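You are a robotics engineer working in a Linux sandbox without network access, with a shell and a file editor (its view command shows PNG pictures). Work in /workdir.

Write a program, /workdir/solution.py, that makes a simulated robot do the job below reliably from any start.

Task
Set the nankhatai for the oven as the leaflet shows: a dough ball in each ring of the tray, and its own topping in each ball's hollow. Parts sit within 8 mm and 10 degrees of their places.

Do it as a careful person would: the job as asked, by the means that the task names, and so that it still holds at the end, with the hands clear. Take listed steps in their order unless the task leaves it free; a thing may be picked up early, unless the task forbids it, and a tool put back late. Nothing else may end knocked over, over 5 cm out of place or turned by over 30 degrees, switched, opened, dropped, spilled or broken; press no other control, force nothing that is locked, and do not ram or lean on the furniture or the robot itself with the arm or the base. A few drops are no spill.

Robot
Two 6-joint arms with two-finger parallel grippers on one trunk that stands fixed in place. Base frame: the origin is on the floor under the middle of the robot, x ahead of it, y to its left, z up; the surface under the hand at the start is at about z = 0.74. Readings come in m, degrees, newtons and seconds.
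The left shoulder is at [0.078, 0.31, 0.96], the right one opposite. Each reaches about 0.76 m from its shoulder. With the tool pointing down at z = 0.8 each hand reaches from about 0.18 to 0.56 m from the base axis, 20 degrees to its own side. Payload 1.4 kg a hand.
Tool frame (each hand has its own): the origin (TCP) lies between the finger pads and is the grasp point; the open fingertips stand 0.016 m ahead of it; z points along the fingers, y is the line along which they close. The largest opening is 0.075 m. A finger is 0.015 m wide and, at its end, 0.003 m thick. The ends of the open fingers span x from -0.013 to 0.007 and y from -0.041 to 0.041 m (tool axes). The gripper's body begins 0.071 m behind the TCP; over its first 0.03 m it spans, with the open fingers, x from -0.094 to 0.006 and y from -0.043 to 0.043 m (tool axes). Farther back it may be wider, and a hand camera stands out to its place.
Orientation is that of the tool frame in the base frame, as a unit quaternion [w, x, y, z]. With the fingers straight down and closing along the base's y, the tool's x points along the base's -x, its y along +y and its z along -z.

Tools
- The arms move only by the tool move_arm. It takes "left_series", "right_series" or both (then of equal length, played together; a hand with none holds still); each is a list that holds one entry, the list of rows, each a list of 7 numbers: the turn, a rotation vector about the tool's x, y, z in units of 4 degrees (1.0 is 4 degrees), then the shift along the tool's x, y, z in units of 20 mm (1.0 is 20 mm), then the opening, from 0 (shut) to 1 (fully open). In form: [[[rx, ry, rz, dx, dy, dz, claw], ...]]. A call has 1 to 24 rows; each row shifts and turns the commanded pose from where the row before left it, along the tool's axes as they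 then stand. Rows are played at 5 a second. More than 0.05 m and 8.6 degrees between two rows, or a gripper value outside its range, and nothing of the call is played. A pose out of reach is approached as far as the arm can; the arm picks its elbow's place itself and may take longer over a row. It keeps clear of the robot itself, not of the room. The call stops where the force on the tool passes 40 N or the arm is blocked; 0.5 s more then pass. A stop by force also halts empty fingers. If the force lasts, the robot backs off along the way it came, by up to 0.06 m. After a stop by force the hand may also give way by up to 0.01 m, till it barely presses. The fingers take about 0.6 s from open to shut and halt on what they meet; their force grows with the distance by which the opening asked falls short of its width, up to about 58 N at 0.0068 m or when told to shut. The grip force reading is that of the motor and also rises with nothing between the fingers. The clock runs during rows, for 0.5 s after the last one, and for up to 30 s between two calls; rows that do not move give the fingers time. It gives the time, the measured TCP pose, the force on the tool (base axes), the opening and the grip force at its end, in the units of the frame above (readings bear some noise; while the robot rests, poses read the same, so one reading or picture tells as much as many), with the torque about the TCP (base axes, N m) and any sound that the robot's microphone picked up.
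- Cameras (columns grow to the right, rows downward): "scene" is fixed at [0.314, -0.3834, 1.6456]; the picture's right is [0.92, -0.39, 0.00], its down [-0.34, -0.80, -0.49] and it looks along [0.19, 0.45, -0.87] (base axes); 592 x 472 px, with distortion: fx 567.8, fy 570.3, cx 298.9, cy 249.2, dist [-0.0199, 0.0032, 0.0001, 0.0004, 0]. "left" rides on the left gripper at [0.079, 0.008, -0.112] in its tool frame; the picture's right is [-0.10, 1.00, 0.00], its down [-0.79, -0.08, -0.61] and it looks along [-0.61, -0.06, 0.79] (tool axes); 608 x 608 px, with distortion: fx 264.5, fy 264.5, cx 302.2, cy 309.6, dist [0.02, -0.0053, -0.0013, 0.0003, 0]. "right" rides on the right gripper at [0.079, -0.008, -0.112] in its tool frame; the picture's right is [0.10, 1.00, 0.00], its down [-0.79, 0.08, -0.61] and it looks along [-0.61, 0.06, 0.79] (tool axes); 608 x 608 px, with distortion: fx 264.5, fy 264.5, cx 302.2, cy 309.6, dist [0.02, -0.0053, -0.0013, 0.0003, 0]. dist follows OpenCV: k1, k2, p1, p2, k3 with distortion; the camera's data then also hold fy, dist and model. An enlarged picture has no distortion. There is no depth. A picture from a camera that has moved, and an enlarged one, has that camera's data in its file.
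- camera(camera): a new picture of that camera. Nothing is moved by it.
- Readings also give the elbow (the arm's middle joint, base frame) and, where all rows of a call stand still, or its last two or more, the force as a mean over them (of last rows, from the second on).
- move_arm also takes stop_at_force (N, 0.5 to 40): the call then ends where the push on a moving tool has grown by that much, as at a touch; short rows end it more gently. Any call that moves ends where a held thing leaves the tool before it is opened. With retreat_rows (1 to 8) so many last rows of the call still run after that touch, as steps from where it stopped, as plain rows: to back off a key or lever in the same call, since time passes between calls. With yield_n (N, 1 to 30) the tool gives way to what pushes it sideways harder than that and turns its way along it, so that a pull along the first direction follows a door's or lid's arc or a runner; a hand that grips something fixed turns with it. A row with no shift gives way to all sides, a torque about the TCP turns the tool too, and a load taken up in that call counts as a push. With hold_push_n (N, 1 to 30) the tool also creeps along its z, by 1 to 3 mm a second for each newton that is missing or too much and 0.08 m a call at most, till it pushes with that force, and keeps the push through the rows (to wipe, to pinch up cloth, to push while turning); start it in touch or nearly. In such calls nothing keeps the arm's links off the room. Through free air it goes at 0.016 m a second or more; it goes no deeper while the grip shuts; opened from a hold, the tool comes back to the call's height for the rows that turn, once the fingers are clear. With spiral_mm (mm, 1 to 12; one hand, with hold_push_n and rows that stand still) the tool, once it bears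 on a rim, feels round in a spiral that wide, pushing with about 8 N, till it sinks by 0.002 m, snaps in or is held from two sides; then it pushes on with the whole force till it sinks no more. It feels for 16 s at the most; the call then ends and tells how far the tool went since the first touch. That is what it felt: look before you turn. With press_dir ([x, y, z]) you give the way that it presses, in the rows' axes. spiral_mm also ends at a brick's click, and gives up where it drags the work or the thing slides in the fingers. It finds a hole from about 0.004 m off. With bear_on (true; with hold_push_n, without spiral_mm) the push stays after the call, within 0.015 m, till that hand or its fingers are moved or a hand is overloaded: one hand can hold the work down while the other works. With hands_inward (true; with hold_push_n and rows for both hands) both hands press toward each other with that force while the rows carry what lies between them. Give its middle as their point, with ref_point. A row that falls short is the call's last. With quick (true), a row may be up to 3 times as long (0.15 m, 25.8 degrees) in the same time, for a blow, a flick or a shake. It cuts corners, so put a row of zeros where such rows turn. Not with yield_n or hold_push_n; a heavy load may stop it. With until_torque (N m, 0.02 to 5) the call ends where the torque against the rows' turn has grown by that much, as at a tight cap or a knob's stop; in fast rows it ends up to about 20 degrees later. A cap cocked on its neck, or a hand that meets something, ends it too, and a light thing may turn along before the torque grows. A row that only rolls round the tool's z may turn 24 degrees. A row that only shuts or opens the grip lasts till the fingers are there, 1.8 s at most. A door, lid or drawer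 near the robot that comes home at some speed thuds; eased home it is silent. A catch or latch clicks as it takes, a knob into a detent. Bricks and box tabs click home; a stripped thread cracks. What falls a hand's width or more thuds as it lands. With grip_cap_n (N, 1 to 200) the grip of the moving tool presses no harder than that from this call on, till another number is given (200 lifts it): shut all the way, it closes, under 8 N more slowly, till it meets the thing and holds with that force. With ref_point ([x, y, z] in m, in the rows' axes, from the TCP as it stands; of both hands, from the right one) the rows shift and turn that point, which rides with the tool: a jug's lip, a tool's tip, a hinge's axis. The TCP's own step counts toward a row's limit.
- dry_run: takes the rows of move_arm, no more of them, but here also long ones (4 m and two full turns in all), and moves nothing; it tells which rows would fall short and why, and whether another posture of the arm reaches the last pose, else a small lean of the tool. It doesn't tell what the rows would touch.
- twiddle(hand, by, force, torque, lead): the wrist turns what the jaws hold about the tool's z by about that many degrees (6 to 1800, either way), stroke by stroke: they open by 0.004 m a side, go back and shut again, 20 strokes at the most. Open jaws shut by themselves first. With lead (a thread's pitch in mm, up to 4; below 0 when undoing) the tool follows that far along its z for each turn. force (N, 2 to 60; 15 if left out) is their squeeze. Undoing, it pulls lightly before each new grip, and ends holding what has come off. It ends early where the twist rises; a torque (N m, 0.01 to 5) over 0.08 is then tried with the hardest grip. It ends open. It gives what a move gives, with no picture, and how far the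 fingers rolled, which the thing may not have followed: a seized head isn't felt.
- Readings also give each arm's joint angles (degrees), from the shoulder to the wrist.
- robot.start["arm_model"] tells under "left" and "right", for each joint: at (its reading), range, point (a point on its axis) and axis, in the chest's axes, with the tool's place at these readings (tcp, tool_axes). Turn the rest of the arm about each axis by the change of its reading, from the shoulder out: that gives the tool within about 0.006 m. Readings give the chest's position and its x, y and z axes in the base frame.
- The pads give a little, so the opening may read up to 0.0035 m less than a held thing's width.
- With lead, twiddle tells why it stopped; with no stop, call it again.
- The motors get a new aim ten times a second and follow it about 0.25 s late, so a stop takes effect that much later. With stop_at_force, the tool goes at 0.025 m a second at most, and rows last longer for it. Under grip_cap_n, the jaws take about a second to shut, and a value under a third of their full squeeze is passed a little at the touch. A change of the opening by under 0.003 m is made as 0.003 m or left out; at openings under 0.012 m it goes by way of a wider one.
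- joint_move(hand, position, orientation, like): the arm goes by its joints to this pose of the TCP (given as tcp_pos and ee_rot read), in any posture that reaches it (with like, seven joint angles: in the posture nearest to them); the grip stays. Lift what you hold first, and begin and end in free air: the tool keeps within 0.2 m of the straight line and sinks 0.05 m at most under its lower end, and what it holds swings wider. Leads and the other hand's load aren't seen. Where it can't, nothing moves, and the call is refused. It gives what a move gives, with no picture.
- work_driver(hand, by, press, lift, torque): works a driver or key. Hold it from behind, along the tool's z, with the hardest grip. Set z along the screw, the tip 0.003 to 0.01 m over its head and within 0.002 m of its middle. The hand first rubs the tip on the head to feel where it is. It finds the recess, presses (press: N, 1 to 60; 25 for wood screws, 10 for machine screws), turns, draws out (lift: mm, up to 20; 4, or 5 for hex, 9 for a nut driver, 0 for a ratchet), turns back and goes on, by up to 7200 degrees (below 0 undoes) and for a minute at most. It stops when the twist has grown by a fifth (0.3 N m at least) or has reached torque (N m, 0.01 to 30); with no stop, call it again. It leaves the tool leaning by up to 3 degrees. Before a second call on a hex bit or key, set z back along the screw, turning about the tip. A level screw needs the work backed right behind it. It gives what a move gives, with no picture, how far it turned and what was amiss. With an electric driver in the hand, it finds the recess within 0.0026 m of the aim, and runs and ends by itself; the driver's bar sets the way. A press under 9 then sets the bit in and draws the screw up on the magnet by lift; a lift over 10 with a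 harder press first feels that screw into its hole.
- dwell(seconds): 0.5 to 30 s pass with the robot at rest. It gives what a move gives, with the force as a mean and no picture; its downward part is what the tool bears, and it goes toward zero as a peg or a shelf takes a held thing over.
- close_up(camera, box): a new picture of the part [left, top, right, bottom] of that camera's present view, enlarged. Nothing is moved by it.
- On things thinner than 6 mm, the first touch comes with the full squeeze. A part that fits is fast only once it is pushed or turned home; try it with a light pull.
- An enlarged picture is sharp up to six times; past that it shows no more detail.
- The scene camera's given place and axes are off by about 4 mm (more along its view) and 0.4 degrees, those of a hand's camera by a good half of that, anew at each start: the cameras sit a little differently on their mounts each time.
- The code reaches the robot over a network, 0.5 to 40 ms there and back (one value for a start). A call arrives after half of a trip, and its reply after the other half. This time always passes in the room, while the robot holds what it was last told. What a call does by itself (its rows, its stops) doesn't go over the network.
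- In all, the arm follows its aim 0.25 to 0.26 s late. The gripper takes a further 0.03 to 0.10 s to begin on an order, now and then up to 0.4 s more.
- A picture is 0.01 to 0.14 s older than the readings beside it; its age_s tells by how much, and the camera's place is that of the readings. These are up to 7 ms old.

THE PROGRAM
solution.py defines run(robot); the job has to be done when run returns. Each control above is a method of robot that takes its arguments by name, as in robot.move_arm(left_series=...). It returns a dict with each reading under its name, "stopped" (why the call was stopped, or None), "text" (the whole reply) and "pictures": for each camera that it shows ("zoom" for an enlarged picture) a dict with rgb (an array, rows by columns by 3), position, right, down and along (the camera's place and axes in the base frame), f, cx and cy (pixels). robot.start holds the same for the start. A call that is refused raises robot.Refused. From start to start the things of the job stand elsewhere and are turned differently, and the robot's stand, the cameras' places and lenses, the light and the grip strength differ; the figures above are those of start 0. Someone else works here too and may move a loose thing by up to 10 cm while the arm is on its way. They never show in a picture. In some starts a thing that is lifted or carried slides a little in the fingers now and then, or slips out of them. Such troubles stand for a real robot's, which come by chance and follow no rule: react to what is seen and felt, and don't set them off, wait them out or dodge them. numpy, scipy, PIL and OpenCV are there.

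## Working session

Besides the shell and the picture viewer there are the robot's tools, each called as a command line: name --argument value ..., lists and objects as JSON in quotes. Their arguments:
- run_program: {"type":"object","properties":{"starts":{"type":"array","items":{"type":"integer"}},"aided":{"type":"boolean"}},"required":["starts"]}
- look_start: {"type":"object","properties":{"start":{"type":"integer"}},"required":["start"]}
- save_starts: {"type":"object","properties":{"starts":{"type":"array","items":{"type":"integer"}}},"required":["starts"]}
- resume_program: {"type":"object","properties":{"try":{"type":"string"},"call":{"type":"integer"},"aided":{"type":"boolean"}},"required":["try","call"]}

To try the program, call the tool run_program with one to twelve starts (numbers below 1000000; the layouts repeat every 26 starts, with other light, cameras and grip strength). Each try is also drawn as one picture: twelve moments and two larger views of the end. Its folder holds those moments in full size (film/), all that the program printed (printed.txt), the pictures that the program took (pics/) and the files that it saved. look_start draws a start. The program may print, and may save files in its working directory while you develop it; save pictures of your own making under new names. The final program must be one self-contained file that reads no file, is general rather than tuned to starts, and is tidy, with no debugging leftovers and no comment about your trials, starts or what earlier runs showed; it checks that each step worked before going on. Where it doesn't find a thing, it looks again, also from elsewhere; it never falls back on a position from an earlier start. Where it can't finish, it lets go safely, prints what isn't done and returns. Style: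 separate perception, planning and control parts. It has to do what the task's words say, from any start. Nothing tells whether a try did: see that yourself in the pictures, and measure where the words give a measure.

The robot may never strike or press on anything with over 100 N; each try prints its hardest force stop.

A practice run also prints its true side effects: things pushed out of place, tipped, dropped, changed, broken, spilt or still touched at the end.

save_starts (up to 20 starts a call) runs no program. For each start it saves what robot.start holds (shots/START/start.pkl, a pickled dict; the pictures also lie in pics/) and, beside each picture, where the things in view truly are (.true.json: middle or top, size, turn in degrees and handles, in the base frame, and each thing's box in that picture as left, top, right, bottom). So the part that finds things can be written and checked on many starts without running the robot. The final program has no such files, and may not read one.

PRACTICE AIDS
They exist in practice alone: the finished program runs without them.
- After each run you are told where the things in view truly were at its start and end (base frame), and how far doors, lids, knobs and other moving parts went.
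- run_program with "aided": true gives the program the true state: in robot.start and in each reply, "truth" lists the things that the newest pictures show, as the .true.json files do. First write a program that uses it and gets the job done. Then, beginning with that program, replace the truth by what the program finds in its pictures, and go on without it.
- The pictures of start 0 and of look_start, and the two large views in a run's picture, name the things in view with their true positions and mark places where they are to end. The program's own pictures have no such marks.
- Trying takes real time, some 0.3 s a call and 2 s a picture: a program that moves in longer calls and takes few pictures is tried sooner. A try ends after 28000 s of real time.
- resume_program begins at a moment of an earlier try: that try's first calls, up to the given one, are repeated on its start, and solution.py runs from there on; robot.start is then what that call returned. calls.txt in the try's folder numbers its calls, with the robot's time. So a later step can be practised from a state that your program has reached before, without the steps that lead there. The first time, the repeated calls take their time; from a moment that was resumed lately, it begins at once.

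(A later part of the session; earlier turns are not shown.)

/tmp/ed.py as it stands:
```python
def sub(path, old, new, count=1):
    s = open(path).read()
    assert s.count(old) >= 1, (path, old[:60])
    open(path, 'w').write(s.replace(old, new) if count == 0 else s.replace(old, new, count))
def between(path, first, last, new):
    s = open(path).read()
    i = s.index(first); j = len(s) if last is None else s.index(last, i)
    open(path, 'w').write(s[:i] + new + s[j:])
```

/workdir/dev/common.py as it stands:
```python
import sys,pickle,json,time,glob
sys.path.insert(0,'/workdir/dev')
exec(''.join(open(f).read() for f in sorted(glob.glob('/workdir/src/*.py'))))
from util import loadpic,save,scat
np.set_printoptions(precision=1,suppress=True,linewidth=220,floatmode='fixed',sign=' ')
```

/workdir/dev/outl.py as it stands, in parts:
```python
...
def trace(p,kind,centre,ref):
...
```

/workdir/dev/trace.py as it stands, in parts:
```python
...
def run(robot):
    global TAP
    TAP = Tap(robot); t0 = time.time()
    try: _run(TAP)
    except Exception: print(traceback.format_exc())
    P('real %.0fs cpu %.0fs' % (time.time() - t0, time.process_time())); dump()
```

run_program --starts '[6,18,1,2,0,3,7,11]' --aided true

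```text
start 6: the program ran to its end; ended at 2781 s after 1335 calls; force stops 0; side effects: bt top7 is still touched; picture: runs/023_start6/film.png
truly, at the start (base frame, m): lined oven tray middle [0.54, 0.125, 0.746], turned -90.0 degrees; cardamom dough ball middle [0.54, 0.384, 0.756], turned -131.0 degrees; whole almond middle [0.518, -0.049, 0.752], turned 20.0 degrees; cardamom dough ball middle [0.609, 0.346, 0.756], turned -90.0 degrees; whole almond middle [0.575, -0.1, 0.752], turned 93.0 degrees; cardamom dough ball middle [0.461, 0.494, 0.756], turned -90.0 degrees; whole almond middle [0.595, -0.211, 0.752], turned -1.0 degrees; rose dough ball middle [0.52, 0.525, 0.756], turned -7.0 degrees; candied cherry middle [0.431, -0.051, 0.755], turned -140.0 degrees; rose dough ball middle [0.534, 0.455, 0.756], turned -127.0 degrees; candied cherry middle [0.494, -0.157, 0.755], turned 55.0 degrees; rose dough ball middle [0.609, 0.42, 0.756], turned -90.0 degrees; candied cherry middle [0.421, -0.204, 0.755], turned 30.0 degrees; cocoa dough ball middle [0.622, 0.482, 0.756], turned -7.0 degrees; pistachio kernel middle [0.563, -0.21, 0.753], turned -87.0 degrees; cocoa dough ball middle [0.43, 0.334, 0.756], turned -32.0 degrees
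truly, at the end (base frame, m): lined oven tray middle [0.54, 0.125, 0.746], turned -90.0 degrees; cardamom dough ball middle [0.606, 0.124, 0.752], turned -84.0 degrees; whole almond middle [0.611, 0.123, 0.762], turned -88.0 degrees; cardamom dough ball middle [0.607, 0.04, 0.752], turned -114.0 degrees; whole almond middle [0.61, 0.041, 0.762], turned -85.0 degrees; cardamom dough ball middle [0.608, 0.211, 0.752], turned -137.0 degrees; whole almond middle [0.61, 0.211, 0.762], turned -91.0 degrees; rose dough ball middle [0.539, 0.21, 0.752], turned 96.0 degrees; candied cherry middle [0.54, 0.209, 0.764], turned 111.0 degrees; rose dough ball middle [0.54, 0.126, 0.752], turned -166.0 degrees; candied cherry middle [0.539, 0.04, 0.764], turned 55.0 degrees; rose dough ball middle [0.538, 0.041, 0.752], turned -136.0 degrees; candied cherry middle [0.54, 0.124, 0.764], turned 44.0 degrees; cocoa dough ball middle [0.474, 0.126, 0.752], turned -54.0 degrees; pistachio kernel middle [0.471, 0.124, 0.762], turned -91.0 degrees; cocoa dough ball middle [0.472, 0.21, 0.752], turned -97.0 degrees
new
    def new(*a, **k): return f(old, *a, **k)
                             ~^^^^^^^^^^^^^^
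  File "solution.py", line 2123, in _
    n = TAP.n; ok = old(a, goal, *b)
                    ~~~^^^^^^^^^^^^^
  File "solution.py", line 1539, in settle
    stop = self._drive([*path[:-1], joints - stretch, joints - stretch, joints - stretch / 2, joints])
  File "solution.py", line 1571, in _drive
    stop = self._send(aims + [aim] * still)
  File "solution.py", line 1588, in _send
    reply = self.robot.move_arm(**{self.side + "_series": [series]})
  File "solution.py", line 2028, in f
    if time.time() - s.t0 > CAP[0]: raise TimeoutError('dev cap')
                                    ^^^^^^^^^^^^^^^^^^^^^^^^^^^^^
TimeoutError: dev cap

During handling of the above exception, another exception occurred:

Traceback (most recent call last):
  File "solution.py", line 2158, in run
    try: _run(TAP)
         ~~~~^^^^^
  File "solution.py", line 2011, in run
    job.run()
    ~~~~~~~^^
  File "solution.py", line 1933, in run
    self.fill_row(kind)
    ~~~~~~~~~~~~~^^^^^^
  File "solution.py", line 1962, in fill_row
    self.advance(part, places)
    ~~~~~~~~~~~~^^^^^^^^^^^^^^
  File "solution.py", line 1980, in advance
    return self.transfer(part, move)
           ~~~~~~~~~~~~~^^^^^^^^^^^^
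  File "solution.py", line 1988, in transfer
    Transfer(self.scout, part, move).run()
    ~~~~~~~~~~~~~~~~~~~~~~~~~~~~~~~~~~~~^^
  File "solution.py", line 2052, in new
    def new(*a, **k): return f(old, *a, **k)
                             ~^^^^^^^^^^^^^^
  File "solution.py", line 2151, in _
    ok = old(t)
  File "solution.py", line 1815, in run
    self.back_out()
    ~~~~~~~~~~~~~^^
  File "solution.py", line 1900, in back_out
    arm.rise(terrain)
    ~~~~~~~~^^^^^^^^^
  File "solution.py", line 1524, in rise
    return self._follow(lambda _: plan_glide(self.model, self.pose, goal, self.play), still=0)
           ~~~~~~~~~~~~^^^^^^^^^^^^^^^^^^^^^^^^^^^^^^^^^^^^^^^^^^^^^^^^^^^^^^^^^^^^^^^^^^^^^^^
  File "solution.py", line 1551, in _follow
    stop = self._drive(plan(detour), still)
  File "solution.py", line 1571, in _drive
    stop = self._send(aims + [aim] * still)
  File "solution.py", line 1588, in _send
    reply = self.robot.move_arm(**{self.side + "_series": [series]})
  File "solution.py", line 2028, in f
    if time.time() - s.t0 > CAP[0]: raise TimeoutError('dev cap')
                                    ^^^^^^^^^^^^^^^^^^^^^^^^^^^^^
TimeoutError: dev cap

start 18: the program ran to its end; ended at 1804 s after 880 calls; force stops 1, the hardest at 40 N; side effects: none; picture: runs/023_start18/film.png
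truly, at the start (base frame, m): lined oven tray middle [0.548, 0.07, 0.746], turned -87.0 degrees; cardamom dough ball middle [0.55, 0.343, 0.756], turned 74.0 degrees; whole almond middle [0.433, -0.113, 0.752], turned -45.0 degrees; cardamom dough ball middle [0.609, 0.262, 0.756], turned -179.0 degrees; whole almond middle [0.509, -0.275, 0.752], turned -146.0 degrees; cardamom dough ball middle [0.43, 0.473, 0.756], turned 162.0 degrees; whole almond middle [0.543, -0.206, 0.752], turned -159.0 degrees; rose dough ball middle [0.439, 0.298, 0.756], turned 75.0 degrees; candied cherry middle [0.502, -0.186, 0.755], turned -130.0 degrees; rose dough ball middle [0.535, 0.444, 0.756], turned -90.0 degrees; candied cherry middle [0.433, -0.282, 0.755], turned -49.0 degrees; rose dough ball middle [0.609, 0.37, 0.756], turned -90.0 degrees; candied cherry middle [0.57, -0.294, 0.755], turned -4.0 degrees; cocoa dough ball middle [0.647, 0.473, 0.756], turned -150.0 degrees; pistachio kernel middle [0.585, -0.112, 0.753], turned -170.0 degrees; cocoa dough ball middle [0.422, 0.364, 0.756], turned -154.0 degrees
truly, at the end (base frame, m): lined oven tray middle [0.548, 0.07, 0.746], turned -87.0 degrees; cardamom dough ball middle [0.615, 0.074, 0.752], turned 3.0 degrees; whole almond middle [0.612, 0.159, 0.762], turned -88.0 degrees; cardamom dough ball middle [0.617, -0.008, 0.752], turned 125.0 degrees; whole almond middle [0.617, -0.008, 0.762], turned -87.0 degrees; cardamom dough ball middle [0.612, 0.159, 0.752], turned -148.0 degrees; whole almond middle [0.616, 0.074, 0.762], turned -88.0 degrees; rose dough ball middle [0.542, 0.155, 0.752], turned 94.0 degrees; candied cherry middle [0.542, 0.155, 0.764], turned -96.0 degrees; rose dough ball middle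 [0.547, 0.071, 0.752], turned -130.0 degrees; candied cherry middle [0.547, 0.071, 0.764], turned 29.0 degrees; rose dough ball middle [0.553, -0.014, 0.752], turned -103.0 degrees; candied cherry middle [0.552, -0.012, 0.764], turned 30.0 degrees; cocoa dough ball middle [0.479, 0.068, 0.752], turned 148.0 degrees; pistachio kernel middle [0.479, 0.068, 0.762], turned -89.0 degrees; cocoa dough ball middle [0.475, 0.152, 0.752], turned 120.0 degrees
all parts are in place

start 1: the program ran to its end; ended at 2334 s after 1046 calls; force stops 0; side effects: none; picture: runs/023_start1/film.png
truly, at the start (base frame, m): lined oven tray middle [0.532, 0.087, 0.746], turned -90.0 degrees; cardamom dough ball middle [0.538, 0.388, 0.756], turned -93.0 degrees; whole almond middle [0.627, -0.129, 0.746], turned -72.0 degrees; cardamom dough ball middle [0.609, 0.311, 0.756], turned -93.0 degrees; whole almond middle [0.462, -0.116, 0.752], turned 84.0 degrees; cardamom dough ball middle [0.468, 0.465, 0.756], turned -93.0 degrees; whole almond middle [0.423, -0.157, 0.744], turned 96.0 degrees; rose dough ball middle [0.462, 0.283, 0.756], turned -165.0 degrees; candied cherry middle [0.437, -0.192, 0.755], turned -11.0 degrees; rose dough ball middle [0.542, 0.462, 0.756], turned -93.0 degrees; candied cherry middle [0.435, -0.239, 0.755], turned 5.0 degrees; rose dough ball middle [0.626, 0.394, 0.756], turned -87.0 degrees; candied cherry middle [0.511, -0.276, 0.755], turned 30.0 degrees; cocoa dough ball middle [0.615, 0.459, 0.756], turned -93.0 degrees; pistachio kernel middle [0.465, -0.295, 0.753], turned -55.0 degrees; cocoa dough ball middle [0.439, 0.404, 0.756], turned 19.0 degrees
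truly, at the end (base frame, m): lined oven tray middle [0.532, 0.087, 0.746], turned -90.0 degrees; cardamom dough ball middle [0.6, 0.002, 0.752], turned -104.0 degrees; whole almond middle [0.321, -0.23, 0.744], turned -139.0 degrees; cardamom dough ball middle [0.599, 0.088, 0.752], turned -93.0 degrees; whole almond middle [0.6, 0.173, 0.762], turned -90.0 degrees; cardamom dough ball middle [0.598, 0.173, 0.752], turned -175.0 degrees; whole almond middle [0.427, -0.156, 0.744], turned 96.0 degrees; rose dough ball middle [0.532, 0.172, 0.752], turned 45.0 degrees; candied cherry middle [0.527, 0.173, 0.764], turned 167.0 degrees; rose dough ball middle [0.532, 0.087, 0.752], turned -170.0 degrees; candied cherry middle [0.438, -0.238, 0.755], turned 4.0 degrees; rose dough ball middle [0.53, 0.002, 0.752], turned -146.0 degrees; candied cherry middle [0.514, -0.276, 0.755], turned 29.0 degrees; cocoa dough ball middle [0.461, 0.003, 0.752], turned -153.0 degrees; pistachio kernel middle [0.467, -0.295, 0.753], turned -55.0 degrees; cocoa dough ball middle [0.466, 0.173, 0.752], turned -175.0 degrees
Traceback (most recent call last):
  File "solution.py", line 2158, in run
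    try: _run(TAP)
         ~~~~^^^^^
  File "solution.py", line 2011, in run
    job.run()
    ~~~~~~~^^
  File "solution.py", line 1933, in run
    self.fill_row(kind)
    ~~~~~~~~~~~~~^^^^^^
  File "solution.py", line 1964, in fill_row
    self.scout.inspect(part)
    ~~~~~~~~~~~~~~~~~~^^^^^^
  File "solution.py", line 2052, in new
    def new(*a, **k): return f(old, *a, **k)
                             ~^^^^^^^^^^^^^^
  File "solution.py", line 2105, in _
    old(s, part)
    ~~~^^^^^^^^^
  File "solution.py", line 1757, in inspect
    if not self.look_closely(arm, part, ways):
           ~~~~~~~~~~~~~~~~~^^^^^^^^^^^^^^^^^
  File "solution.py", line 1750, in look_closely
    return pose is not None and arm.travel(pose, self.terrain(), OPEN)
                                ~~~~~~~~~~^^^^^^^^^^^^^^^^^^^^^^^^^^^^
  File "solution.py", line 1519, in travel
    return self._follow(lambda detour: plan_travel(self.model, self.pose, goal, terrain, points, detour))
           ~~~~~~~~~~~~^^^^^^^^^^^^^^^^^^^^^^^^^^^^^^^^^^^^^^^^^^^^^^^^^^^^^^^^^^^^^^^^^^^^^^^^^^^^^^^^^^
  File "solution.py", line 1551, in _follow
    stop = self._drive(plan(detour), still)
  File "solution.py", line 1571, in _drive
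    stop = self._send(aims + [aim] * still)
  File "solution.py", line 1588, in _send
    reply = self.robot.move_arm(**{self.side + "_series": [series]})
  File "solution.py", line 2028, in f
    if time.time() - s.t0 > CAP[0]: raise TimeoutError('dev cap')
                                    ^^^^^^^^^^^^^^^^^^^^^^^^^^^^^
TimeoutError: dev cap

start 2: the program ran to its end; ended at 2394 s after 1215 calls; force stops 0; side effects: none; picture: runs/023_start2/film.png
truly, at the start (base frame, m): lined oven tray middle [0.549, 0.034, 0.746], turned -84.0 degrees; cardamom dough ball middle [0.533, 0.343, 0.756], turned -92.0 degrees; whole almond middle [0.576, -0.149, 0.749], turned -132.0 degrees; cardamom dough ball middle [0.636, 0.237, 0.756], turned -33.0 degrees; whole almond middle [0.459, -0.345, 0.752], turned -107.0 degrees; cardamom dough ball middle [0.463, 0.42, 0.756], turned -92.0 degrees; whole almond middle [0.609, -0.215, 0.752], turned -18.0 degrees; rose dough ball middle [0.464, 0.254, 0.756], turned 167.0 degrees; candied cherry middle [0.399, -0.248, 0.747], turned 70.0 degrees; rose dough ball middle [0.537, 0.417, 0.756], turned -92.0 degrees; candied cherry middle [0.571, -0.203, 0.755], turned -46.0 degrees; rose dough ball middle [0.625, 0.327, 0.756], turned 38.0 degrees; candied cherry middle [0.392, -0.19, 0.749], turned -101.0 degrees; cocoa dough ball middle [0.611, 0.414, 0.756], turned -92.0 degrees; pistachio kernel middle [0.489, -0.167, 0.753], turned -23.0 degrees; cocoa dough ball middle [0.438, 0.354, 0.756], turned 89.0 degrees
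truly, at the end (base frame, m): lined oven tray middle [0.549, 0.034, 0.746], turned -84.0 degrees; cardamom dough ball middle [0.615, 0.041, 0.752], turned -118.0 degrees; whole almond middle [0.608, 0.126, 0.762], turned -85.0 degrees; cardamom dough ball middle [0.625, -0.044, 0.752], turned -15.0 degrees; whole almond middle [0.624, -0.046, 0.762], turned -86.0 degrees; cardamom dough ball middle [0.607, 0.127, 0.752], turned -57.0 degrees; whole almond middle [0.614, 0.042, 0.762], turned -83.0 degrees; rose dough ball middle [0.541, 0.118, 0.752], turned -66.0 degrees; candied cherry middle [0.542, 0.119, 0.764], turned 22.0 degrees; rose dough ball middle [0.549, 0.034, 0.752], turned -162.0 degrees; candied cherry middle [0.56, -0.05, 0.764], turned -41.0 degrees; rose dough ball middle [0.56, -0.05, 0.752], turned -1.0 degrees; candied cherry middle [0.549, 0.035, 0.764], turned 170.0 degrees; cocoa dough ball middle [0.481, 0.027, 0.752], turned -143.0 degrees; pistachio kernel middle [0.495, -0.06, 0.762], turned -84.0 degrees; cocoa dough ball middle [0.473, 0.112, 0.752], turned 52.0 degrees
all parts are in place

start 0: the program ran to its end; ended at 1658 s after 834 calls; force stops 0; side effects: none; picture: runs/023_start0/film.png
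truly, at the start (base frame, m): lined oven tray middle [0.54, 0.125, 0.746], turned -90.0 degrees; cardamom dough ball middle [0.559, 0.423, 0.756], turned -103.0 degrees; whole almond middle [0.571, -0.084, 0.752], turned 41.0 degrees; cardamom dough ball middle [0.618, 0.346, 0.756], turned -93.0 degrees; whole almond middle [0.409, -0.155, 0.744], turned -99.0 degrees; cardamom dough ball middle [0.478, 0.502, 0.756], turned -93.0 degrees; whole almond middle [0.423, -0.051, 0.746], turned -156.0 degrees; rose dough ball middle [0.443, 0.372, 0.756], turned 101.0 degrees; candied cherry middle [0.478, -0.162, 0.755], turned -5.0 degrees; rose dough ball middle [0.552, 0.498, 0.756], turned -93.0 degrees; candied cherry middle [0.554, -0.189, 0.755], turned 127.0 degrees; rose dough ball middle [0.646, 0.417, 0.756], turned -30.0 degrees; candied cherry middle [0.474, -0.039, 0.747], turned -76.0 degrees; cocoa dough ball middle [0.636, 0.514, 0.756], turned 33.0 degrees; pistachio kernel middle [0.454, -0.239, 0.753], turned 23.0 degrees; cocoa dough ball middle [0.474, 0.428, 0.756], turned -93.0 degrees
truly, at the end (base frame, m): lined oven tray middle [0.54, 0.125, 0.746], turned -90.0 degrees; cardamom dough ball middle [0.607, 0.125, 0.752], turned -163.0 degrees; whole almond middle [0.606, 0.039, 0.762], turned -91.0 degrees; cardamom dough ball middle [0.606, 0.04, 0.752], turned -137.0 degrees; whole almond middle [0.606, 0.125, 0.762], turned -91.0 degrees; cardamom dough ball middle [0.61, 0.209, 0.752], turned 161.0 degrees; whole almond middle [0.61, 0.207, 0.762], turned -90.0 degrees; rose dough ball middle [0.539, 0.209, 0.752], turned 83.0 degrees; candied cherry middle [0.538, 0.21, 0.764], turned 26.0 degrees; rose dough ball middle [0.54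, 0.125, 0.752], turned -4.0 degrees; candied cherry middle [0.544, 0.124, 0.764], turned 125.0 degrees; rose dough ball middle [0.537, 0.041, 0.752], turned -74.0 degrees; candied cherry middle [0.539, 0.043, 0.764], turned -137.0 degrees; cocoa dough ball middle [0.472, 0.04, 0.752], turned -155.0 degrees; pistachio kernel middle [0.472, 0.038, 0.762], turned -88.0 degrees; cocoa dough ball middle [0.472, 0.211, 0.752], turned 58.0 degrees
all parts are in place

start 3: the program ran to its end; ended at 2412 s after 1090 calls; force stops 0; side effects: bt top4 broken; picture: runs/023_start3/film.png
truly, at the start (base frame, m): lined oven tray middle [0.547, 0.12, 0.746], turned -89.0 degrees; cardamom dough ball middle [0.535, 0.421, 0.756], turned -90.0 degrees; whole almond middle [0.507, -0.142, 0.752], turned 55.0 degrees; cardamom dough ball middle [0.593, 0.333, 0.756], turned 11.0 degrees; whole almond middle [0.594, -0.152, 0.752], turned 146.0 degrees; cardamom dough ball middle [0.473, 0.51, 0.756], turned 2.0 degrees; whole almond middle [0.61, -0.113, 0.752], turned 166.0 degrees; rose dough ball middle [0.471, 0.341, 0.756], turned 69.0 degrees; candied cherry middle [0.431, -0.204, 0.755], turned 36.0 degrees; rose dough ball middle [0.535, 0.495, 0.756], turned -90.0 degrees; candied cherry middle [0.528, -0.069, 0.755], turned -11.0 degrees; rose dough ball middle [0.631, 0.408, 0.756], turned -108.0 degrees; candied cherry middle [0.437, -0.255, 0.747], turned 160.0 degrees; cocoa dough ball middle [0.623, 0.497, 0.756], turned -40.0 degrees; cocoa dough ball middle [0.415, 0.413, 0.755], turned 135.0 degrees; pistachio kernel middle [0.638, -0.069, 0.745], turned -118.0 degrees
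truly, at the end (base frame, m): lined oven tray middle [0.547, 0.12, 0.746], turned -89.0 degrees; cardamom dough ball middle [0.615, 0.12, 0.752], turned -149.0 degrees; whole almond middle [0.613, 0.204, 0.762], turned -91.0 degrees; cardamom dough ball middle [0.612, 0.039, 0.752], turned 8.0 degrees; whole almond middle [0.616, 0.119, 0.762], turned -91.0 degrees; cardamom dough ball middle [0.613, 0.205, 0.752], turned -119.0 degrees; whole almond middle [0.614, 0.039, 0.762], turned -89.0 degrees; rose dough ball middle [0.546, 0.205, 0.752], turned -108.0 degrees; candied cherry middle [0.55, 0.036, 0.764], turned -2.0 degrees; rose dough ball middle [0.546, 0.12, 0.752], turned -18.0 degrees; candied cherry middle [0.333, 0.032, 0.747], turned -138.0 degrees; rose dough ball middle [0.548, 0.034, 0.752], turned -147.0 degrees; candied cherry middle [0.547, 0.119, 0.764], turned 131.0 degrees; cocoa dough ball middle [0.478, 0.12, 0.752], turned -83.0 degrees; pistachio kernel middle [0.506, -0.287, 0.745], turned -1.0 degrees; cocoa dough ball middle [0.481, 0.033, 0.752], turned 3.0 degrees
Traceback (most recent call last):
  File "solution.py", line 2158, in run
    try: _run(TAP)
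         ~~~~^^^^^
  File "solution.py", line 2011, in run
    job.run()
    ~~~~~~~^^
  File "solution.py", line 1933, in run
    self.fill_row(kind)
    ~~~~~~~~~~~~~^^^^^^
  File "solution.py", line 1962, in fill_row
    self.advance(part, places)
    ~~~~~~~~~~~~^^^^^^^^^^^^^^
  File "solution.py", line 1980, in advance
    return self.transfer(part, move)
           ~~~~~~~~~~~~~^^^^^^^^^^^^
  File "solution.py", line 1990, in transfer
    self.scout.inspect(part)
    ~~~~~~~~~~~~~~~~~~^^^^^^
  File "solution.py", line 2052, in new
    def new(*a, **k): return f(old, *a, **k)
                             ~^^^^^^^^^^^^^^
  File "solution.py", line 2105, in _
    old(s, part)
    ~~~^^^^^^^^^
  File "solution.py", line 1760, in inspect
    outline = arm.outline(part.kind, part.centre)
  File "solution.py", line 2052, in new
    def new(*a, **k): return f(old, *a, **k)
                             ~^^^^^^^^^^^^^^
  File "solution.py", line 2088, in _
    o = old(arm, kind, centre)
  File "solution.py", line 1502, in outline
    reply = self.robot.close_up(camera=self.side, box=[int(edge) for edge in np.r_[middle - half, middle + half]])
  File "solution.py", line 2028, in f
    if time.time() - s.t0 > CAP[0]: raise TimeoutError('dev cap')
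                                    ^^^^^^^^^^^^^^^^^^^^^^^^^^^^^
TimeoutError: dev cap

start 7: the program ran to its end; ended at 2005 s after 1032 calls; force stops 0; side effects: bt top5 broken; picture: runs/023_start7/film.png
truly, at the start (base frame, m): lined oven tray middle [0.55, 0.078, 0.746], turned -178.0 degrees; cardamom dough ball middle [0.481, 0.433, 0.756], turned 158.0 degrees; whole almond middle [0.569, -0.255, 0.752], turned 116.0 degrees; cardamom dough ball middle [0.586, 0.288, 0.756], turned -54.0 degrees; whole almond middle [0.619, -0.249, 0.752], turned -131.0 degrees; cardamom dough ball middle [0.653, 0.284, 0.756], turned -95.0 degrees; whole almond middle [0.593, -0.116, 0.752], turned 56.0 degrees; rose dough ball middle [0.427, 0.308, 0.755], turned 176.0 degrees; candied cherry middle [0.5, -0.151, 0.755], turned 118.0 degrees; rose dough ball middle [0.553, 0.443, 0.756], turned -93.0 degrees; candied cherry middle [0.507, -0.302, 0.755], turned 165.0 degrees; rose dough ball middle [0.596, 0.356, 0.756], turned -114.0 degrees; candied cherry middle [0.652, -0.19, 0.747], turned -63.0 degrees; cocoa dough ball middle [0.627, 0.439, 0.756], turned -93.0 degrees; pistachio kernel middle [0.405, -0.294, 0.746], turned 61.0 degrees; cocoa dough ball middle [0.506, 0.332, 0.756], turned -5.0 degrees
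truly, at the end (base frame, m): lined oven tray middle [0.55, 0.078, 0.746], turned -178.0 degrees; cardamom dough ball middle [0.467, 0.008, 0.752], turned -64.0 degrees; whole almond middle [0.466, 0.01, 0.762], turned -176.0 degrees; cardamom dough ball middle [0.554, 0.01, 0.752], turned -143.0 degrees; whole almond middle [0.639, 0.01, 0.762], turned -179.0 degrees; cardamom dough ball middle [0.638, 0.011, 0.752], turned -85.0 degrees; whole almond middle [0.552, 0.01, 0.762], turned -178.0 degrees; rose dough ball middle [0.467, 0.074, 0.752], turned -109.0 degrees; candied cherry middle [0.547, 0.078, 0.764], turned 59.0 degrees; rose dough ball middle [0.547, 0.078, 0.752], turned 95.0 degrees; candied cherry middle [0.466, 0.075, 0.764], turned -133.0 degrees; rose dough ball middle [0.636, 0.08, 0.752], turned -142.0 degrees; candied cherry middle [0.637, 0.081, 0.764], turned 12.0 degrees; cocoa dough ball middle [0.548, 0.146, 0.752], turned -134.0 degrees; pistachio kernel middle [0.465, 0.144, 0.762], turned -179.0 degrees; cocoa dough ball middle [0.635, 0.148, 0.752], turned -54.0 degrees
the right arm was stopped: it fell short of its aim
the right arm was stopped: it fell short of its aim
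the right arm was stopped: it fell short of its aim
all parts are in place

start 11: the program ran to its end; ended at 2862 s after 1398 calls; force stops 0; side effects: bt top5 broken; picture: runs/023_start11/film.png
truly, at the start (base frame, m): lined oven tray middle [0.516, 0.183, 0.746], turned -91.0 degrees; cardamom dough ball middle [0.531, 0.461, 0.756], turned -90.0 degrees; whole almond middle [0.45, -0.024, 0.752], turned 110.0 degrees; cardamom dough ball middle [0.608, 0.422, 0.756], turned 18.0 degrees; whole almond middle [0.562, -0.148, 0.752], turned -84.0 degrees; cardamom dough ball middle [0.437, 0.525, 0.756], turned -114.0 degrees; whole almond middle [0.517, -0.116, 0.752], turned 27.0 degrees; rose dough ball middle [0.457, 0.386, 0.756], turned -90.0 degrees; candied cherry middle [0.493, 0.006, 0.747], turned -127.0 degrees; rose dough ball middle [0.53, 0.535, 0.756], turned -90.0 degrees; candied cherry middle [0.574, 0.019, 0.747], turned 46.0 degrees; rose dough ball middle [0.622, 0.492, 0.756], turned -86.0 degrees; candied cherry middle [0.398, -0.098, 0.747], turned 16.0 degrees; cocoa dough ball middle [0.633, 0.556, 0.756], turned -97.0 degrees; pistachio kernel middle [0.606, -0.17, 0.753], turned 130.0 degrees; cocoa dough ball middle [0.457, 0.46, 0.756], turned -90.0 degrees
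truly, at the end (base frame, m): lined oven tray middle [0.516, 0.183, 0.746], turned -91.0 degrees; cardamom dough ball middle [0.583, 0.182, 0.752], turned -164.0 degrees; cardamom dough ball middle [0.584, 0.097, 0.752], turned 2.0 degrees; whole almond middle [0.583, 0.099, 0.762], turned -90.0 degrees; whole almond middle [0.585, 0.182, 0.762], turned -89.0 degrees; candied cherry middle [0.524, 0.179, 0.764], turned -49.0 degrees; rose dough ball middle [0.522, 0.184, 0.752], turned -116.0 degrees; candied cherry middle [0.514, 0.099, 0.764], turned 68.0 degrees; rose dough ball middle [0.515, 0.097, 0.752], turned -148.0 degrees; cocoa dough ball middle [0.504, 0.392, 0.756], turned -91.0 degrees; pistachio kernel middle [0.419, 0.178, 0.749], turned 36.0 degrees; cocoa dough ball middle [0.45, 0.272, 0.752], turned -4.0 degrees; pistachio kernel middle [0.468, 0.17, 0.749], turned 21.0 degrees; cocoa dough ball middle [0.459, 0.203, 0.752], turned -151.0 degrees; topping board middle [0.525, -0.1, 0.744], turned -90.0 degrees; dough board middle [0.53, 0.46, 0.744], turned -90.0 degrees
Traceback (most recent call last):
  File "solution.py", line 2158, in run
    try: _run(TAP)
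         ~~~~^^^^^
  File "solution.py", line 2011, in run
    job.run()
    ~~~~~~~^^
  File "solution.py", line 1933, in run
    self.fill_row(kind)
    ~~~~~~~~~~~~~^^^^^^
  File "solution.py", line 1962, in fill_row
    self.advance(part, places)
    ~~~~~~~~~~~~^^^^^^^^^^^^^^
  File "solution.py", line 1982, in advance
    return self.clear_away(neighbours[part.tries // 3 % len(neighbours)]) if neighbours else self.scout.inspect(part)
           ~~~~~~~~~~~~~~~^^^^^^^^^^^^^^^^^^^^^^^^^^^^^^^^^^^^^^^^^^^^^^^
  File "solution.py", line 2052, in new
    def new(*a, **k): return f(old, *a, **k)
                             ~^^^^^^^^^^^^^^
  File "solution.py", line 2141, in _
    def _(old, j, part): P('CLEAR', part.kind, part.centre * 1000, part.exact); return old(j, part)
                                                                                       ~~~^^^^^^^^^
  File "solution.py", line 2005, in clear_away
    self.scout.inspect(part)
    ~~~~~~~~~~~~~~~~~~^^^^^^
  File "solution.py", line 2052, in new
    def new(*a, **k): return f(old, *a, **k)
                             ~^^^^^^^^^^^^^^
  File "solution.py", line 2105, in _
    old(s, part)
    ~~~^^^^^^^^^
  File "solution.py", line 1762, in inspect
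    self.glance(arm)
    ~~~~~~~~~~~^^^^^
  File "solution.py", line 1734, in glance
    view = arm.view()
  File "solution.py", line 2052, in new
    def new(*a, **k): return f(old, *a, **k)
                             ~^^^^^^^^^^^^^^
  File "solution.py", line 2079, in _
    v = old(a); LOG['views'].append(dict(n=TAP.n, k=TAP.k, side=a.side, pose=v.picture.pose, opening=a.opening, load=a.load, meta=meta(TAP.pic))); return v
  File "solution.py", line 1493, in view
    return TableView(self.picture(), self.model.mount, self.opening, self.load)
                     ~~~~~~~~~~~~^^
  File "solution.py", line 1490, in picture
    return Picture(self.robot.camera(camera=self.side)["pictures"][self.side], self.camera_pose, self.cast)
                   ~~~~~~~~~~~~~~~~~^^^^^^^^^^^^^^^^^^
  File "solution.py", line 2028, in f
    if time.time() - s.t0 > CAP[0]: raise TimeoutError('dev cap')
                                    ^^^^^^^^^^^^^^^^^^^^^^^^^^^^^
TimeoutError: dev cap
```

```bash
cd /workdir; python - <<'EOF'
exec(open('/tmp/ed.py').read())
sub('dev/trace.py', "except Exception: print(traceback.format_exc())", "except TimeoutError: print('dev cap')\n    except Exception: print(traceback.format_exc()[-900:])")
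EOF
for s in 6 18 1 2 0 3 7 11; do echo "== $s"; awk '/PLAN/{k=$4; w=$6} k=="cherry" && /opening/ && $4<19 {printf "%s%s>%s/%sN ", substr($1,2)":", $4,$6,$NF} /SOUND/{printf "[SOUND %s] ", $1}' runs/023_start$s/trace.txt; echo; done
```

```text
== 6
634:16.8>17.2/1.5N 671:16.8>17.2/1.2N 705:16.8>17.2/2.2N 
== 18
528:16.8>16.1/6.8N 561:17.0>17.3/1.6N 600:17.0>17.3/1.5N 
== 1
448:16.8>16.2/7.5N 1007:17.0>17.3/1.2N 
== 2
478:17.0>17.0/2.5N 504:17.0>17.0/1.0N 537:16.8>17.2/1.6N 1130:16.8>16.0/7.9N 1157:17.0>17.0/0.8N 
== 0
592:17.0>17.0/1.6N 622:17.0>17.3/1.2N 655:17.0>17.3/1.6N 
== 3
649:16.8>16.6/0.0N 681:16.6>16.9/0.1N 705:16.4>16.6/3.4N 734:16.4>15.8/7.9N 816:16.6>15.5/6.7N 904:16.4>16.6/0.0N 961:16.4>15.8/0.1N 
== 7
508:17.0>17.2/1.6N 547:16.8>17.2/1.7N 579:16.8>17.2/1.8N 612:16.8>16.8/0.3N 638:16.8>16.5/0.0N 661:16.4>16.2/0.1N 680:16.6>16.5/0.0N 704:16.4>16.2/0.2N 730:16.6>15.8/8.1N 755:16.6>15.8/7.7N 
== 11
537:17.0>17.2/1.1N 558:16.8>16.2/7.6N 599:16.8>16.6/0.1N 626:16.6>17.0/0.0N 675:16.4>16.2/0.3N 711:16.6>15.8/7.0N 733:16.4>16.0/0.1N 775:16.6>16.8/0.1N 
```

```bash
cd /workdir && cat > dev/show.sh <<'EOF'
#!/bin/bash
# show.sh RUN from to [width]
awk -v a=$2 -v b=$3 '{n=substr($1,2)+0} n>=a && n<=b' /workdir/runs/$1/trace.txt | sed 's/  */ /g; s/\[ /[/g; s/^\[\([0-9]*\) [0-9]*s\]/\1/' | cut -c1-${4:-150}
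EOF
chmod +x dev/show.sh; dev/show.sh 023_start3 640 830 | grep -v "settle True\|observe"
```

```text
642 inspect cherry [525.8 -70.5 755.0] t0 yaw0 60 | err [1.4 0.8 0.0] true t0 dyaw 0 
642 PLAN cherry right w17.8 gap9.0 y23 p35 r-0 r0.14 -> ring 5 [546.0 33.3 765.0] t0 yaw16 y38 p35 r-0 drop 3.0 risk 0.34 3.0s
644 remeasure cherry [-0.3 0.4 -0.1] ok | err [1.1 1.1 -0.1] true t0 dyaw 0
649 opening 16.8 -> 16.6 calls 1 1.7s grip 0.0
650 hold [0.0 0.0 0.0] [0.0 0.0 0.0] w16.6/0.0N t0 | err [0.0 0.3 -0.1] true t0 dyaw 0
654 no outline cherry [439.9 14.9 833.4]
654 hold LOST [0.0 0.0 0.0] [0.0 0.0 0.0] w16.6/0.0N t47 | err [-85.9 84.8 78.4] true t0 dyaw 0
656 no outline cherry [438.7 13.8 840.4]
656 hold LOST [0.0 0.0 0.0] [0.0 0.0 0.0] w16.6/0.0N t48 | err [-87.1 83.7 85.4] true t0 dyaw 0
657 opening 24.8 -> 24.5 calls 1 0.8s grip 0.0
658 TRANSFER FAILED
669 inspect cherry [525.4 -69.4 755.0] t0 yaw138 2,3,5,7 | err [-0.1 0.9 0.0] true t0 dyaw 0 
669 PLAN cherry left w17.8 gap9.0 y-20 p34 r0 r0.18 -> ring 3 [543.8 203.3 765.0] t0 yaw151 y-7 p34 r0 drop 3.0 risk 0.36 3.2s
674 remeasure cherry [0.4 0.8 0.1] ok | err [0.4 1.7 0.1] true t0 dyaw 0
681 opening 16.6 -> 16.9 calls 1 0.9s grip 0.1
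682 hold [0.0 0.0 0.0] [0.0 0.0 0.0] w16.9/0.1N t0 | err [0.1 1.0 0.1] true t0 dyaw 0
686 no outline cherry [533.1 155.8 850.5]
686 hold LOST [0.0 0.0 0.0] [0.0 0.0 0.0] w16.9/0.0N t29 | err [2.8 200.1 103.5] true t113 dyaw 0
688 no outline cherry [533.5 155.8 860.0]
688 hold LOST [0.0 0.0 0.0] [0.0 0.0 0.0] w16.9/0.1N t29 | err [3.2 200.1 113.0] true t113 dyaw 0
689 opening 24.8 -> 24.8 calls 1 1.4s grip 0.1
690 TRANSFER FAILED
692 no outline cherry [525.4 -69.4 755.0]
693 inspect cherry [525.4 -69.4 755.0] GONE | err [-4.1 -25.1 8.0] true t113 dyaw 0
700 inspect cherry [428.5 -204.3 755.0] t0 yaw0 50 | err [0.5 0.6 0.0] true t0 dyaw 0 
700 PLAN cherry right w17.8 gap9.0 y68 p36 r-0 r0.15 -> ring 5 [546.0 33.3 765.0] t0 yaw-29 y39 p36 r-0 drop 3.0 risk 0.35 2.2s
702 remeasure cherry [0.1 -0.7 -1.0] ok | err [0.6 -0.1 -1.0] true t0 dyaw 0
705 opening 16.4 -> 16.6 calls 1 1.0s grip 3.4
706 hold [0.0 0.0 0.0] [0.0 0.0 0.0] w16.6/3.4N t0 | err [1.1 0.1 -1.0] true t0 dyaw 0
710 hold [0.0 0.0 0.0] [0.0 0.0 0.0] w16.6/4.7N t51 | err [0.7 -0.3 -0.8] true t51 dyaw 0
713 hold [0.0 0.0 0.0] [0.0 0.0 0.0] w16.6/4.5N t0 | err [0.3 0.7 -0.7] true t0 dyaw 0
717 opening 24.8 -> 24.5 calls 1 0.7s grip 0.0
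724 inspect cherry [547.1 34.2 765.0] t0 yaw-29 54 | err [0.2 0.5 1.0] true t0 dyaw 0 PLACE off [1.0 0.9 -0.0] turn 0.0 ring 5
729 inspect cherry [434.4 -256.7 746.4] t0 yaw0 74 | err [1.6 0.3 -0.6] true t0 dyaw 0 
729 PLAN cherry right w17.8 gap9.0 y67 p44 r0 r0.24 -> ring 4 [544.1 118.2 765.0] t0 yaw-29 y38 p44 r0 drop 2.3 risk 0.45 2.0s
731 remeasure cherry [-0.1 0.1 0.1] ok | err [1.5 0.3 -0.5] true t0 dyaw 0
734 slip stop
734 opening 16.4 -> 15.8 calls 1 1.0s grip 7.9
735 hold [0.0 0.0 0.0] [0.0 0.0 0.0] w15.8/7.9N t0 | err [1.8 -0.4 -0.5] true t0 dyaw 0
739 hold [0.0 0.0 0.0] [0.0 0.0 0.0] w15.8/7.7N t70 | err [0.7 0.7 -1.3] true t70 dyaw 0
743 hold [0.0 0.0 0.0] [0.0 0.0 0.0] w16.2/7.8N t0 | err [0.8 0.7 -1.8] true t0 dyaw 0
750 opening 24.8 -> 25.2 calls 1 0.7s grip 0.2
759 inspect cherry [543.0 117.1 765.0] t0 yaw0 47 | err [-1.1 0.5 1.0] true t0 dyaw 0 PLACE off [-1.1 -1.0 -0.0] turn 0.0 ring 4
765 inspect cherry [531.1 -42.3 748.4] t119 yaw-80 16 | err [1.5 2.0 1.4] true t113 dyaw 0 
765 PLAN cherry left w17.8 gap4.5 y-77 p42 r7 r0.37 -> ring None [480.0 450.0 757.7] t36 yaw-56 y115 p-42 r1 drop 0.8 risk 2.18 4.1s
767 remeasure cherry CHANGED BAD | err [1.5 2.0 1.4] true t113 dyaw 0
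768 TRANSFER FAILED
777 inspect cherry [529.4 -42.2 748.4] t119 yaw-80 6,5,12 | err [-0.2 2.1 1.4] true t113 dyaw 0 
777 PLAN cherry left w18.0 gap6.0 y-73 p40 r13 r0.29 -> ring None [510.0 390.0 757.7] t38 yaw-48 y111 p-42 r-3 drop 1.5 risk 2.19 2.9s
779 remeasure cherry CHANGED BAD | err [-0.2 2.1 1.4] true t113 dyaw 0
780 TRANSFER FAILED
787 inspect cherry [529.4 -41.5 748.6] t115 yaw-83 3,25 | err [-0.2 2.8 1.6] true t113 dyaw 0 
787 PLAN cherry left w17.8 gap6.0 y-80 p37 r7 r0.21 -> ring None [360.0 420.0 749.8] t39 yaw114 y-72 p-39 r4 drop 0.8 risk 2.05 4.1s
789 remeasure cherry CHANGED BAD | err [-0.2 2.8 1.6] true t113 dyaw 0
790 TRANSFER FAILED
801 inspect cherry [529.7 -44.8 748.6] t114 yaw172 1,3,8,1 | err [0.1 -0.5 1.6] true t113 dyaw 0 
801 PLAN cherry right w18.0 gap3.0 y-8 p25 r0 r1.07 -> ring None [360.0 -180.0 749.0] t91 yaw-8 y102 p49 r-2 drop 0.8 risk 5.72 2.6s
805 remeasure cherry CHANGED BAD | err [0.1 -0.5 1.6] true t113 dyaw 0
806 TRANSFER FAILED
811 inspect cherry [527.3 -45.2 749.8] t70 yaw-88 11 | err [-2.2 -0.9 2.8] true t113 dyaw 0 
811 PLAN cherry right w18.0 gap9.0 y92 p40 r-1 r0.18 -> ring None [330.0 30.0 747.0] t0 yaw120 y-59 p-30 r-0 drop 2.1 risk 0.72 4.2s
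814 remeasure cherry [2.2 -0.9 -2.0] ok | err [0.0 -1.8 0.8] true t113 dyaw 0
816 opening 16.6 -> 15.5 calls 1 1.1s grip 6.7
817 hold [0.0 0.0 0.0] [0.0 0.0 0.0] w15.5/6.7N t70 | err [0.9 -1.8 0.8] true t110 dyaw 0
821 hold [0.0 0.0 0.0] [0.0 0.0 0.0] w15.5/6.8N t24 | err [0.9 -1.8 2.8] true t155 dyaw 0
825 hold [0.0 0.0 0.0] [0.0 0.0 0.0] w15.5/7.3N t0 | err [1.1 0.3 2.2] true t175 dyaw 0
827 opening 25.0 -> 24.5 calls 1 0.9s grip 0.0
```

```bash
cd /workdir/dev && cat > t_truth.py <<'EOF'
exec(open('common.py').read())
run,kind=sys.argv[1:3];L=pickle.load(open(f'../runs/{run}/log.pkl','rb'));last={}
for e in L['outl']:
    for t in e['truth']:
        if kind in t['name']:
            key=t.get('id') or t.get('key') or '';rest={k:v for k,v in t.items() if k not in('centre','box','yaw','tilt','top','name')}
            s=str(rest)
            if s not in last: last[s]=1;print(e['n'],t)
EOF
python t_truth.py 023_start7 cherry | cut -c1-330 | head -8; python t_truth.py 023_start3 cherry | cut -c1-330 | head -5; cd ..; dev/show.sh 023_start7 600 770 | grep -v "observe\|no outl\|FAILED" | cut -c1-125
```

```text
75 {'name': 'candied cherry', 'centre': [0.5, -0.151, 0.755], 'size': [0.018, 0.018, 0.014], 'yaw': 118.0, 'tilt': 0, 'foot_top_z': [0.748, 0.762]}
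75 {'name': 'candied cherry', 'centre': [0.652, -0.19, 0.747], 'size': [0.018, 0.018, 0.014], 'yaw': -63.0, 'tilt': 161, 'foot_top_z': [0.736, 0.758]}
509 {'name': 'candied cherry', 'centre': [0.653, -0.19, 0.748], 'size': [0.018, 0.018, 0.014], 'yaw': -63.0, 'tilt': 162, 'foot_top_z': [0.737, 0.758]}
513 {'name': 'candied cherry', 'centre': [0.333, -0.121, 0.799], 'size': [0.018, 0.018, 0.014], 'yaw': -48.0, 'tilt': 104, 'foot_top_z': [0.787, 0.812]}
516 {'name': 'candied cherry', 'centre': [0.299, -0.179, 0.761], 'size': [0.018, 0.018, 0.014], 'yaw': 12.0, 'tilt': 75, 'foot_top_z': [0.748, 0.774]}
528 {'name': 'candied cherry', 'centre': [0.355, -0.171, 0.806], 'size': [0.018, 0.018, 0.014], 'yaw': -86.0, 'tilt': 111, 'foot_top_z': [0.793, 0.82]}
531 {'name': 'candied cherry', 'centre': [0.301, -0.179, 0.759], 'size': [0.018, 0.018, 0.014], 'yaw': 11.0, 'tilt': 78, 'foot_top_z': [0.745, 0.772]}
552 {'name': 'candied cherry', 'centre': [0.409, 0.09, 0.861], 'size': [0.018, 0.018, 0.014], 'yaw': -144.0, 'tilt': 18, 'foot_top_z': [0.851, 0.871]}
75 {'name': 'candied cherry', 'centre': [0.431, -0.204, 0.755], 'size': [0.018, 0.018, 0.014], 'yaw': 36.0, 'tilt': 0, 'foot_top_z': [0.748, 0.762]}
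75 {'name': 'candied cherry', 'centre': [0.437, -0.255, 0.747], 'size': [0.018, 0.018, 0.014], 'yaw': 160.0, 'tilt': 0, 'foot_top_z': [0.74, 0.754]}
686 {'name': 'candied cherry', 'centre': [0.533, -0.042, 0.747], 'size': [0.018, 0.018, 0.014], 'yaw': 14.0, 'tilt': 113, 'foot_top_z': [0.734, 0.76]}
710 {'name': 'candied cherry', 'centre': [0.492, 0.057, 0.876], 'size': [0.018, 0.018, 0.014], 'yaw': 89.0, 'tilt': 51, 'foot_top_z': [0.861, 0.89]}
713 {'name': 'candied cherry', 'centre': [0.548, 0.037, 0.782], 'size': [0.018, 0.018, 0.014], 'yaw': 7.0, 'tilt': 0, 'foot_top_z': [0.775, 0.789]}
600 inspect cherry [544.0 76.2 765.0] t0 yaw0 46 | err [-1.5 -1.8 1.0] true t0 dyaw 0 PLACE off [-1.1 -1.3 -0.0] turn 0.0 rin
605 inspect cherry [307.3 -196.0 747.4] t159 yaw-60 44 | err [0.7 -2.0 0.4] true t161 dyaw 0 
605 PLAN cherry left w17.8 gap9.0 y-67 p48 r-3 r0.22 -> ring None [360.0 330.0 749.7] t71 yaw89 y-68 p-40 r0 drop 0.8 risk 4.
609 remeasure cherry [0.7 0.3 -0.1] ok | err [1.4 -1.7 0.3] true t161 dyaw 0
611 settle True calls 2 miss [-0.3 -0.0 -0.5] rot [-0.1 -0.0 0.1] elbow 101 F [-0.6, 2.7, 2.1]
612 opening 16.8 -> 16.8 calls 1 1.1s grip 0.3
613 hold [0.0 0.0 0.0] [0.0 0.0 0.0] w16.8/0.3N t159 | err [-0.4 -0.6 0.3] true t161 dyaw 0
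617 hold LOST [0.0 0.0 0.0] [0.0 0.0 0.0] w16.8/0.1N t105 | err [-63.4 203.0 27.5] true t0 dyaw 0
619 hold LOST [0.0 0.0 0.0] [0.0 0.0 0.0] w16.8/0.1N t105 | err [-63.4 202.8 35.7] true t0 dyaw 0
620 opening 24.8 -> 24.8 calls 1 1.0s grip 0.0
634 inspect cherry [308.8 -194.9 747.8] t153 yaw30 3,1,4,0 | err [0.2 -2.8 0.8] true t157 dyaw 0 
634 PLAN cherry right w18.0 gap6.0 y72 p50 r18 r0.42 -> ring None [300.0 -180.0 749.7] t76 yaw-145 y-42 p-35 r-2 drop 0.8 ris
636 remeasure cherry [-1.0 0.1 -0.3] ok | err [-0.8 -2.7 0.5] true t157 dyaw 0
637 settle True calls 1 miss [-0.1 0.1 -0.8] rot [-0.4 -0.5 -0.0] elbow 137 F [-2.0, 0.9, 1.9]
638 opening 16.8 -> 16.5 calls 1 1.1s grip 0.0
639 hold [0.0 0.0 0.0] [0.0 0.0 0.0] w16.5/0.0N t153 | err [1.0 -3.3 0.9] true t156 dyaw 0
643 hold LOST [0.0 0.0 0.0] [0.0 0.0 0.0] w16.5/0.1N t100 | err [57.1 -6.9 63.2] true t157 dyaw 0
645 hold LOST [0.0 0.0 0.0] [0.0 0.0 0.0] w16.5/0.1N t99 | err [55.3 -7.5 70.9] true t157 dyaw 0
646 opening 25.0 -> 25.4 calls 1 0.8s grip 0.0
656 inspect cherry [305.5 -192.2 747.8] t153 yaw30 2,0,15 | err [-0.0 -1.2 0.8] true t157 dyaw 0 
656 PLAN cherry right w17.8 gap6.0 y64 p43 r16 r0.32 -> ring None [360.0 -210.0 749.0] t90 yaw-155 y-65 p-25 r2 drop 0.8 risk
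658 remeasure cherry [-0.4 -0.1 -0.7] ok | err [-0.4 -1.3 0.1] true t157 dyaw 0
660 settle True calls 2 miss [-0.7 0.8 -0.5] rot [0.0 -0.1 -0.0] elbow 143 F [-1.9, 0.3, 2.4]
661 opening 16.4 -> 16.2 calls 1 1.0s grip 0.1
662 hold [0.0 0.0 0.0] [0.0 0.0 0.0] w16.2/0.1N t153 | err [0.8 -2.0 0.4] true t157 dyaw 0
666 hold LOST [0.0 0.0 0.0] [0.0 0.0 0.0] w16.2/0.0N t97 | err [0.1 27.3 45.0] true t157 dyaw 0
668 hold LOST [0.0 0.0 0.0] [0.0 0.0 0.0] w16.2/0.0N t97 | err [1.4 28.5 55.3] true t157 dyaw 0
669 opening 24.8 -> 25.1 calls 1 1.0s grip 0.0
675 inspect cherry [303.2 -190.6 747.8] t153 yaw30 12 | err [-0.3 -0.6 0.8] true t157 dyaw 0 
675 PLAN cherry right w18.0 gap6.0 y72 p48 r18 r0.43 -> ring None [360.0 -180.0 749.7] t75 yaw-12 y94 p-37 r5 drop 2.2 risk 4
677 remeasure cherry [0.3 -0.3 -0.6] ok | err [-0.0 -0.9 0.2] true t157 dyaw 0
679 settle True calls 2 miss [0.9 -0.3 -0.0] rot [-0.4 -0.2 -0.0] elbow 137 F [-1.0, 0.4, 0.6]
680 opening 16.6 -> 16.5 calls 1 1.0s grip 0.0
681 hold [0.0 0.0 0.0] [0.0 0.0 0.0] w16.5/0.0N t153 | err [0.1 -1.0 0.1] true t157 dyaw 0
685 hold LOST [0.0 0.0 0.0] [0.0 0.0 0.0] w16.5/0.0N t106 | err [53.3 59.9 70.9] true t157 dyaw 0
687 hold LOST [0.0 0.0 0.0] [0.0 0.0 0.0] w16.5/0.0N t106 | err [52.1 58.6 79.4] true t157 dyaw 0
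688 opening 25.0 -> 24.4 calls 1 1.0s grip 0.0
698 inspect cherry [302.8 -190.9 748.0] t150 yaw22 5,3,21 | err [-0.8 -0.9 1.0] true t157 dyaw 0 
698 PLAN cherry right w17.8 gap4.5 y56 p33 r17 r0.30 -> ring None [300.0 -150.0 748.9] t90 yaw-145 y-56 p-32 r0 drop 0.8 risk
700 remeasure cherry [0.7 -0.9 -0.8] ok | err [-0.1 -1.8 0.2] true t157 dyaw 0
703 settle True calls 3 miss [-0.0 0.2 -0.5] rot [-0.3 -0.1 0.0] elbow 140 F [-1.9, 0.5, 1.3]
704 opening 16.4 -> 16.2 calls 1 0.9s grip 0.2
705 hold [0.0 0.0 0.0] [0.0 0.0 0.0] w16.2/0.2N t150 | err [-0.1 -1.5 -1.1] true t165 dyaw 0
709 hold [0.0 0.0 0.0] [0.0 0.0 0.0] w16.2/0.2N t119 | err [-1.2 -2.7 -1.1] true t129 dyaw 0
713 hold [0.0 0.0 0.0] [0.0 0.0 0.0] w16.2/0.1N t90 | err [-0.5 -0.5 -0.9] true t99 dyaw 0
714 settle True calls 1 miss [0.9 1.3 0.5] rot [0.1 0.1 -0.1] elbow 113 F [-1.0, 1.2, 0.9]
715 opening 24.8 -> 25.1 calls 1 1.0s grip 0.1
723 inspect cherry [297.0 -153.5 749.0] t92 yaw-48 4,12 | err [-2.6 -0.5 2.0] true t90 dyaw 0 
723 PLAN cherry left w18.0 gap9.0 y-48 p22 r0 r0.09 -> ring None [330.0 420.0 749.5] t31 yaw94 y-88 p-38 r-3 drop 0.8 risk 1.
727 remeasure cherry [0.9 0.9 -0.2] ok | err [-1.7 0.4 1.9] true t90 dyaw 0
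729 settle True calls 2 miss [0.6 -0.9 0.3] rot [-0.0 0.2 -0.1] elbow 78 F [-2.7, 3.6, 0.7]
730 opening 16.6 -> 15.8 calls 1 1.1s grip 8.1
731 hold [0.0 0.0 0.0] [0.0 0.0 0.0] w15.8/8.1N t92 | err [-1.8 0.3 1.9] true t90 dyaw 0
736 hold [0.0 0.0 0.0] [0.0 0.0 0.0] w15.8/8.0N t56 | err [-3.2 -0.9 2.2] true t55 dyaw 0
739 hold [0.0 0.0 0.0] [0.0 0.0 0.0] w15.8/7.8N t32 | err [-1.9 -0.8 2.6] true t31 dyaw 0
741 settle True calls 2 miss [0.3 -0.0 1.2] rot [0.3 -0.0 -0.2] elbow 130 F [-1.2, 1.0, 2.0]
742 opening 25.0 -> 24.8 calls 1 1.0s grip 0.1
750 inspect cherry [330.0 412.6 747.0] t0 yaw138 9,15 | err [-1.6 -0.4 0.0] true t0 dyaw 0 
750 PLAN cherry left w18.0 gap9.0 y93 p37 r0 r0.15 -> ring 3 [633.7 80.5 765.0] t0 yaw17 y-28 p37 r0 drop 3.0 risk 0.39 1.0s
752 remeasure cherry [-0.5 0.1 0.2] ok | err [-2.0 -0.3 0.2] true t0 dyaw 0
754 settle True calls 2 miss [0.2 -0.0 0.2] rot [0.0 0.1 0.2] elbow 135 F [-1.6, -0.3, 0.4]
755 opening 16.6 -> 15.8 calls 1 1.1s grip 7.7
756 hold [0.0 0.0 0.0] [0.0 0.0 0.0] w15.8/7.7N t0 | err [-2.0 -1.3 0.2] true t0 dyaw 0
760 hold [0.0 0.0 0.0] [0.0 0.0 0.0] w15.8/7.1N t53 | err [-0.4 0.8 -0.4] true t52 dyaw 0
764 hold [0.0 0.0 0.0] [0.0 0.0 0.0] w15.8/7.7N t3 | err [-0.6 -0.2 0.2] true t4 dyaw 0
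765 settle True calls 1 miss [0.4 -0.7 1.2] rot [0.1 -0.2 -0.1] elbow 56 F [-2.3, 1.2, 0.9]
766 opening 25.0 -> 24.8 calls 1 0.9s grip 0.0
```

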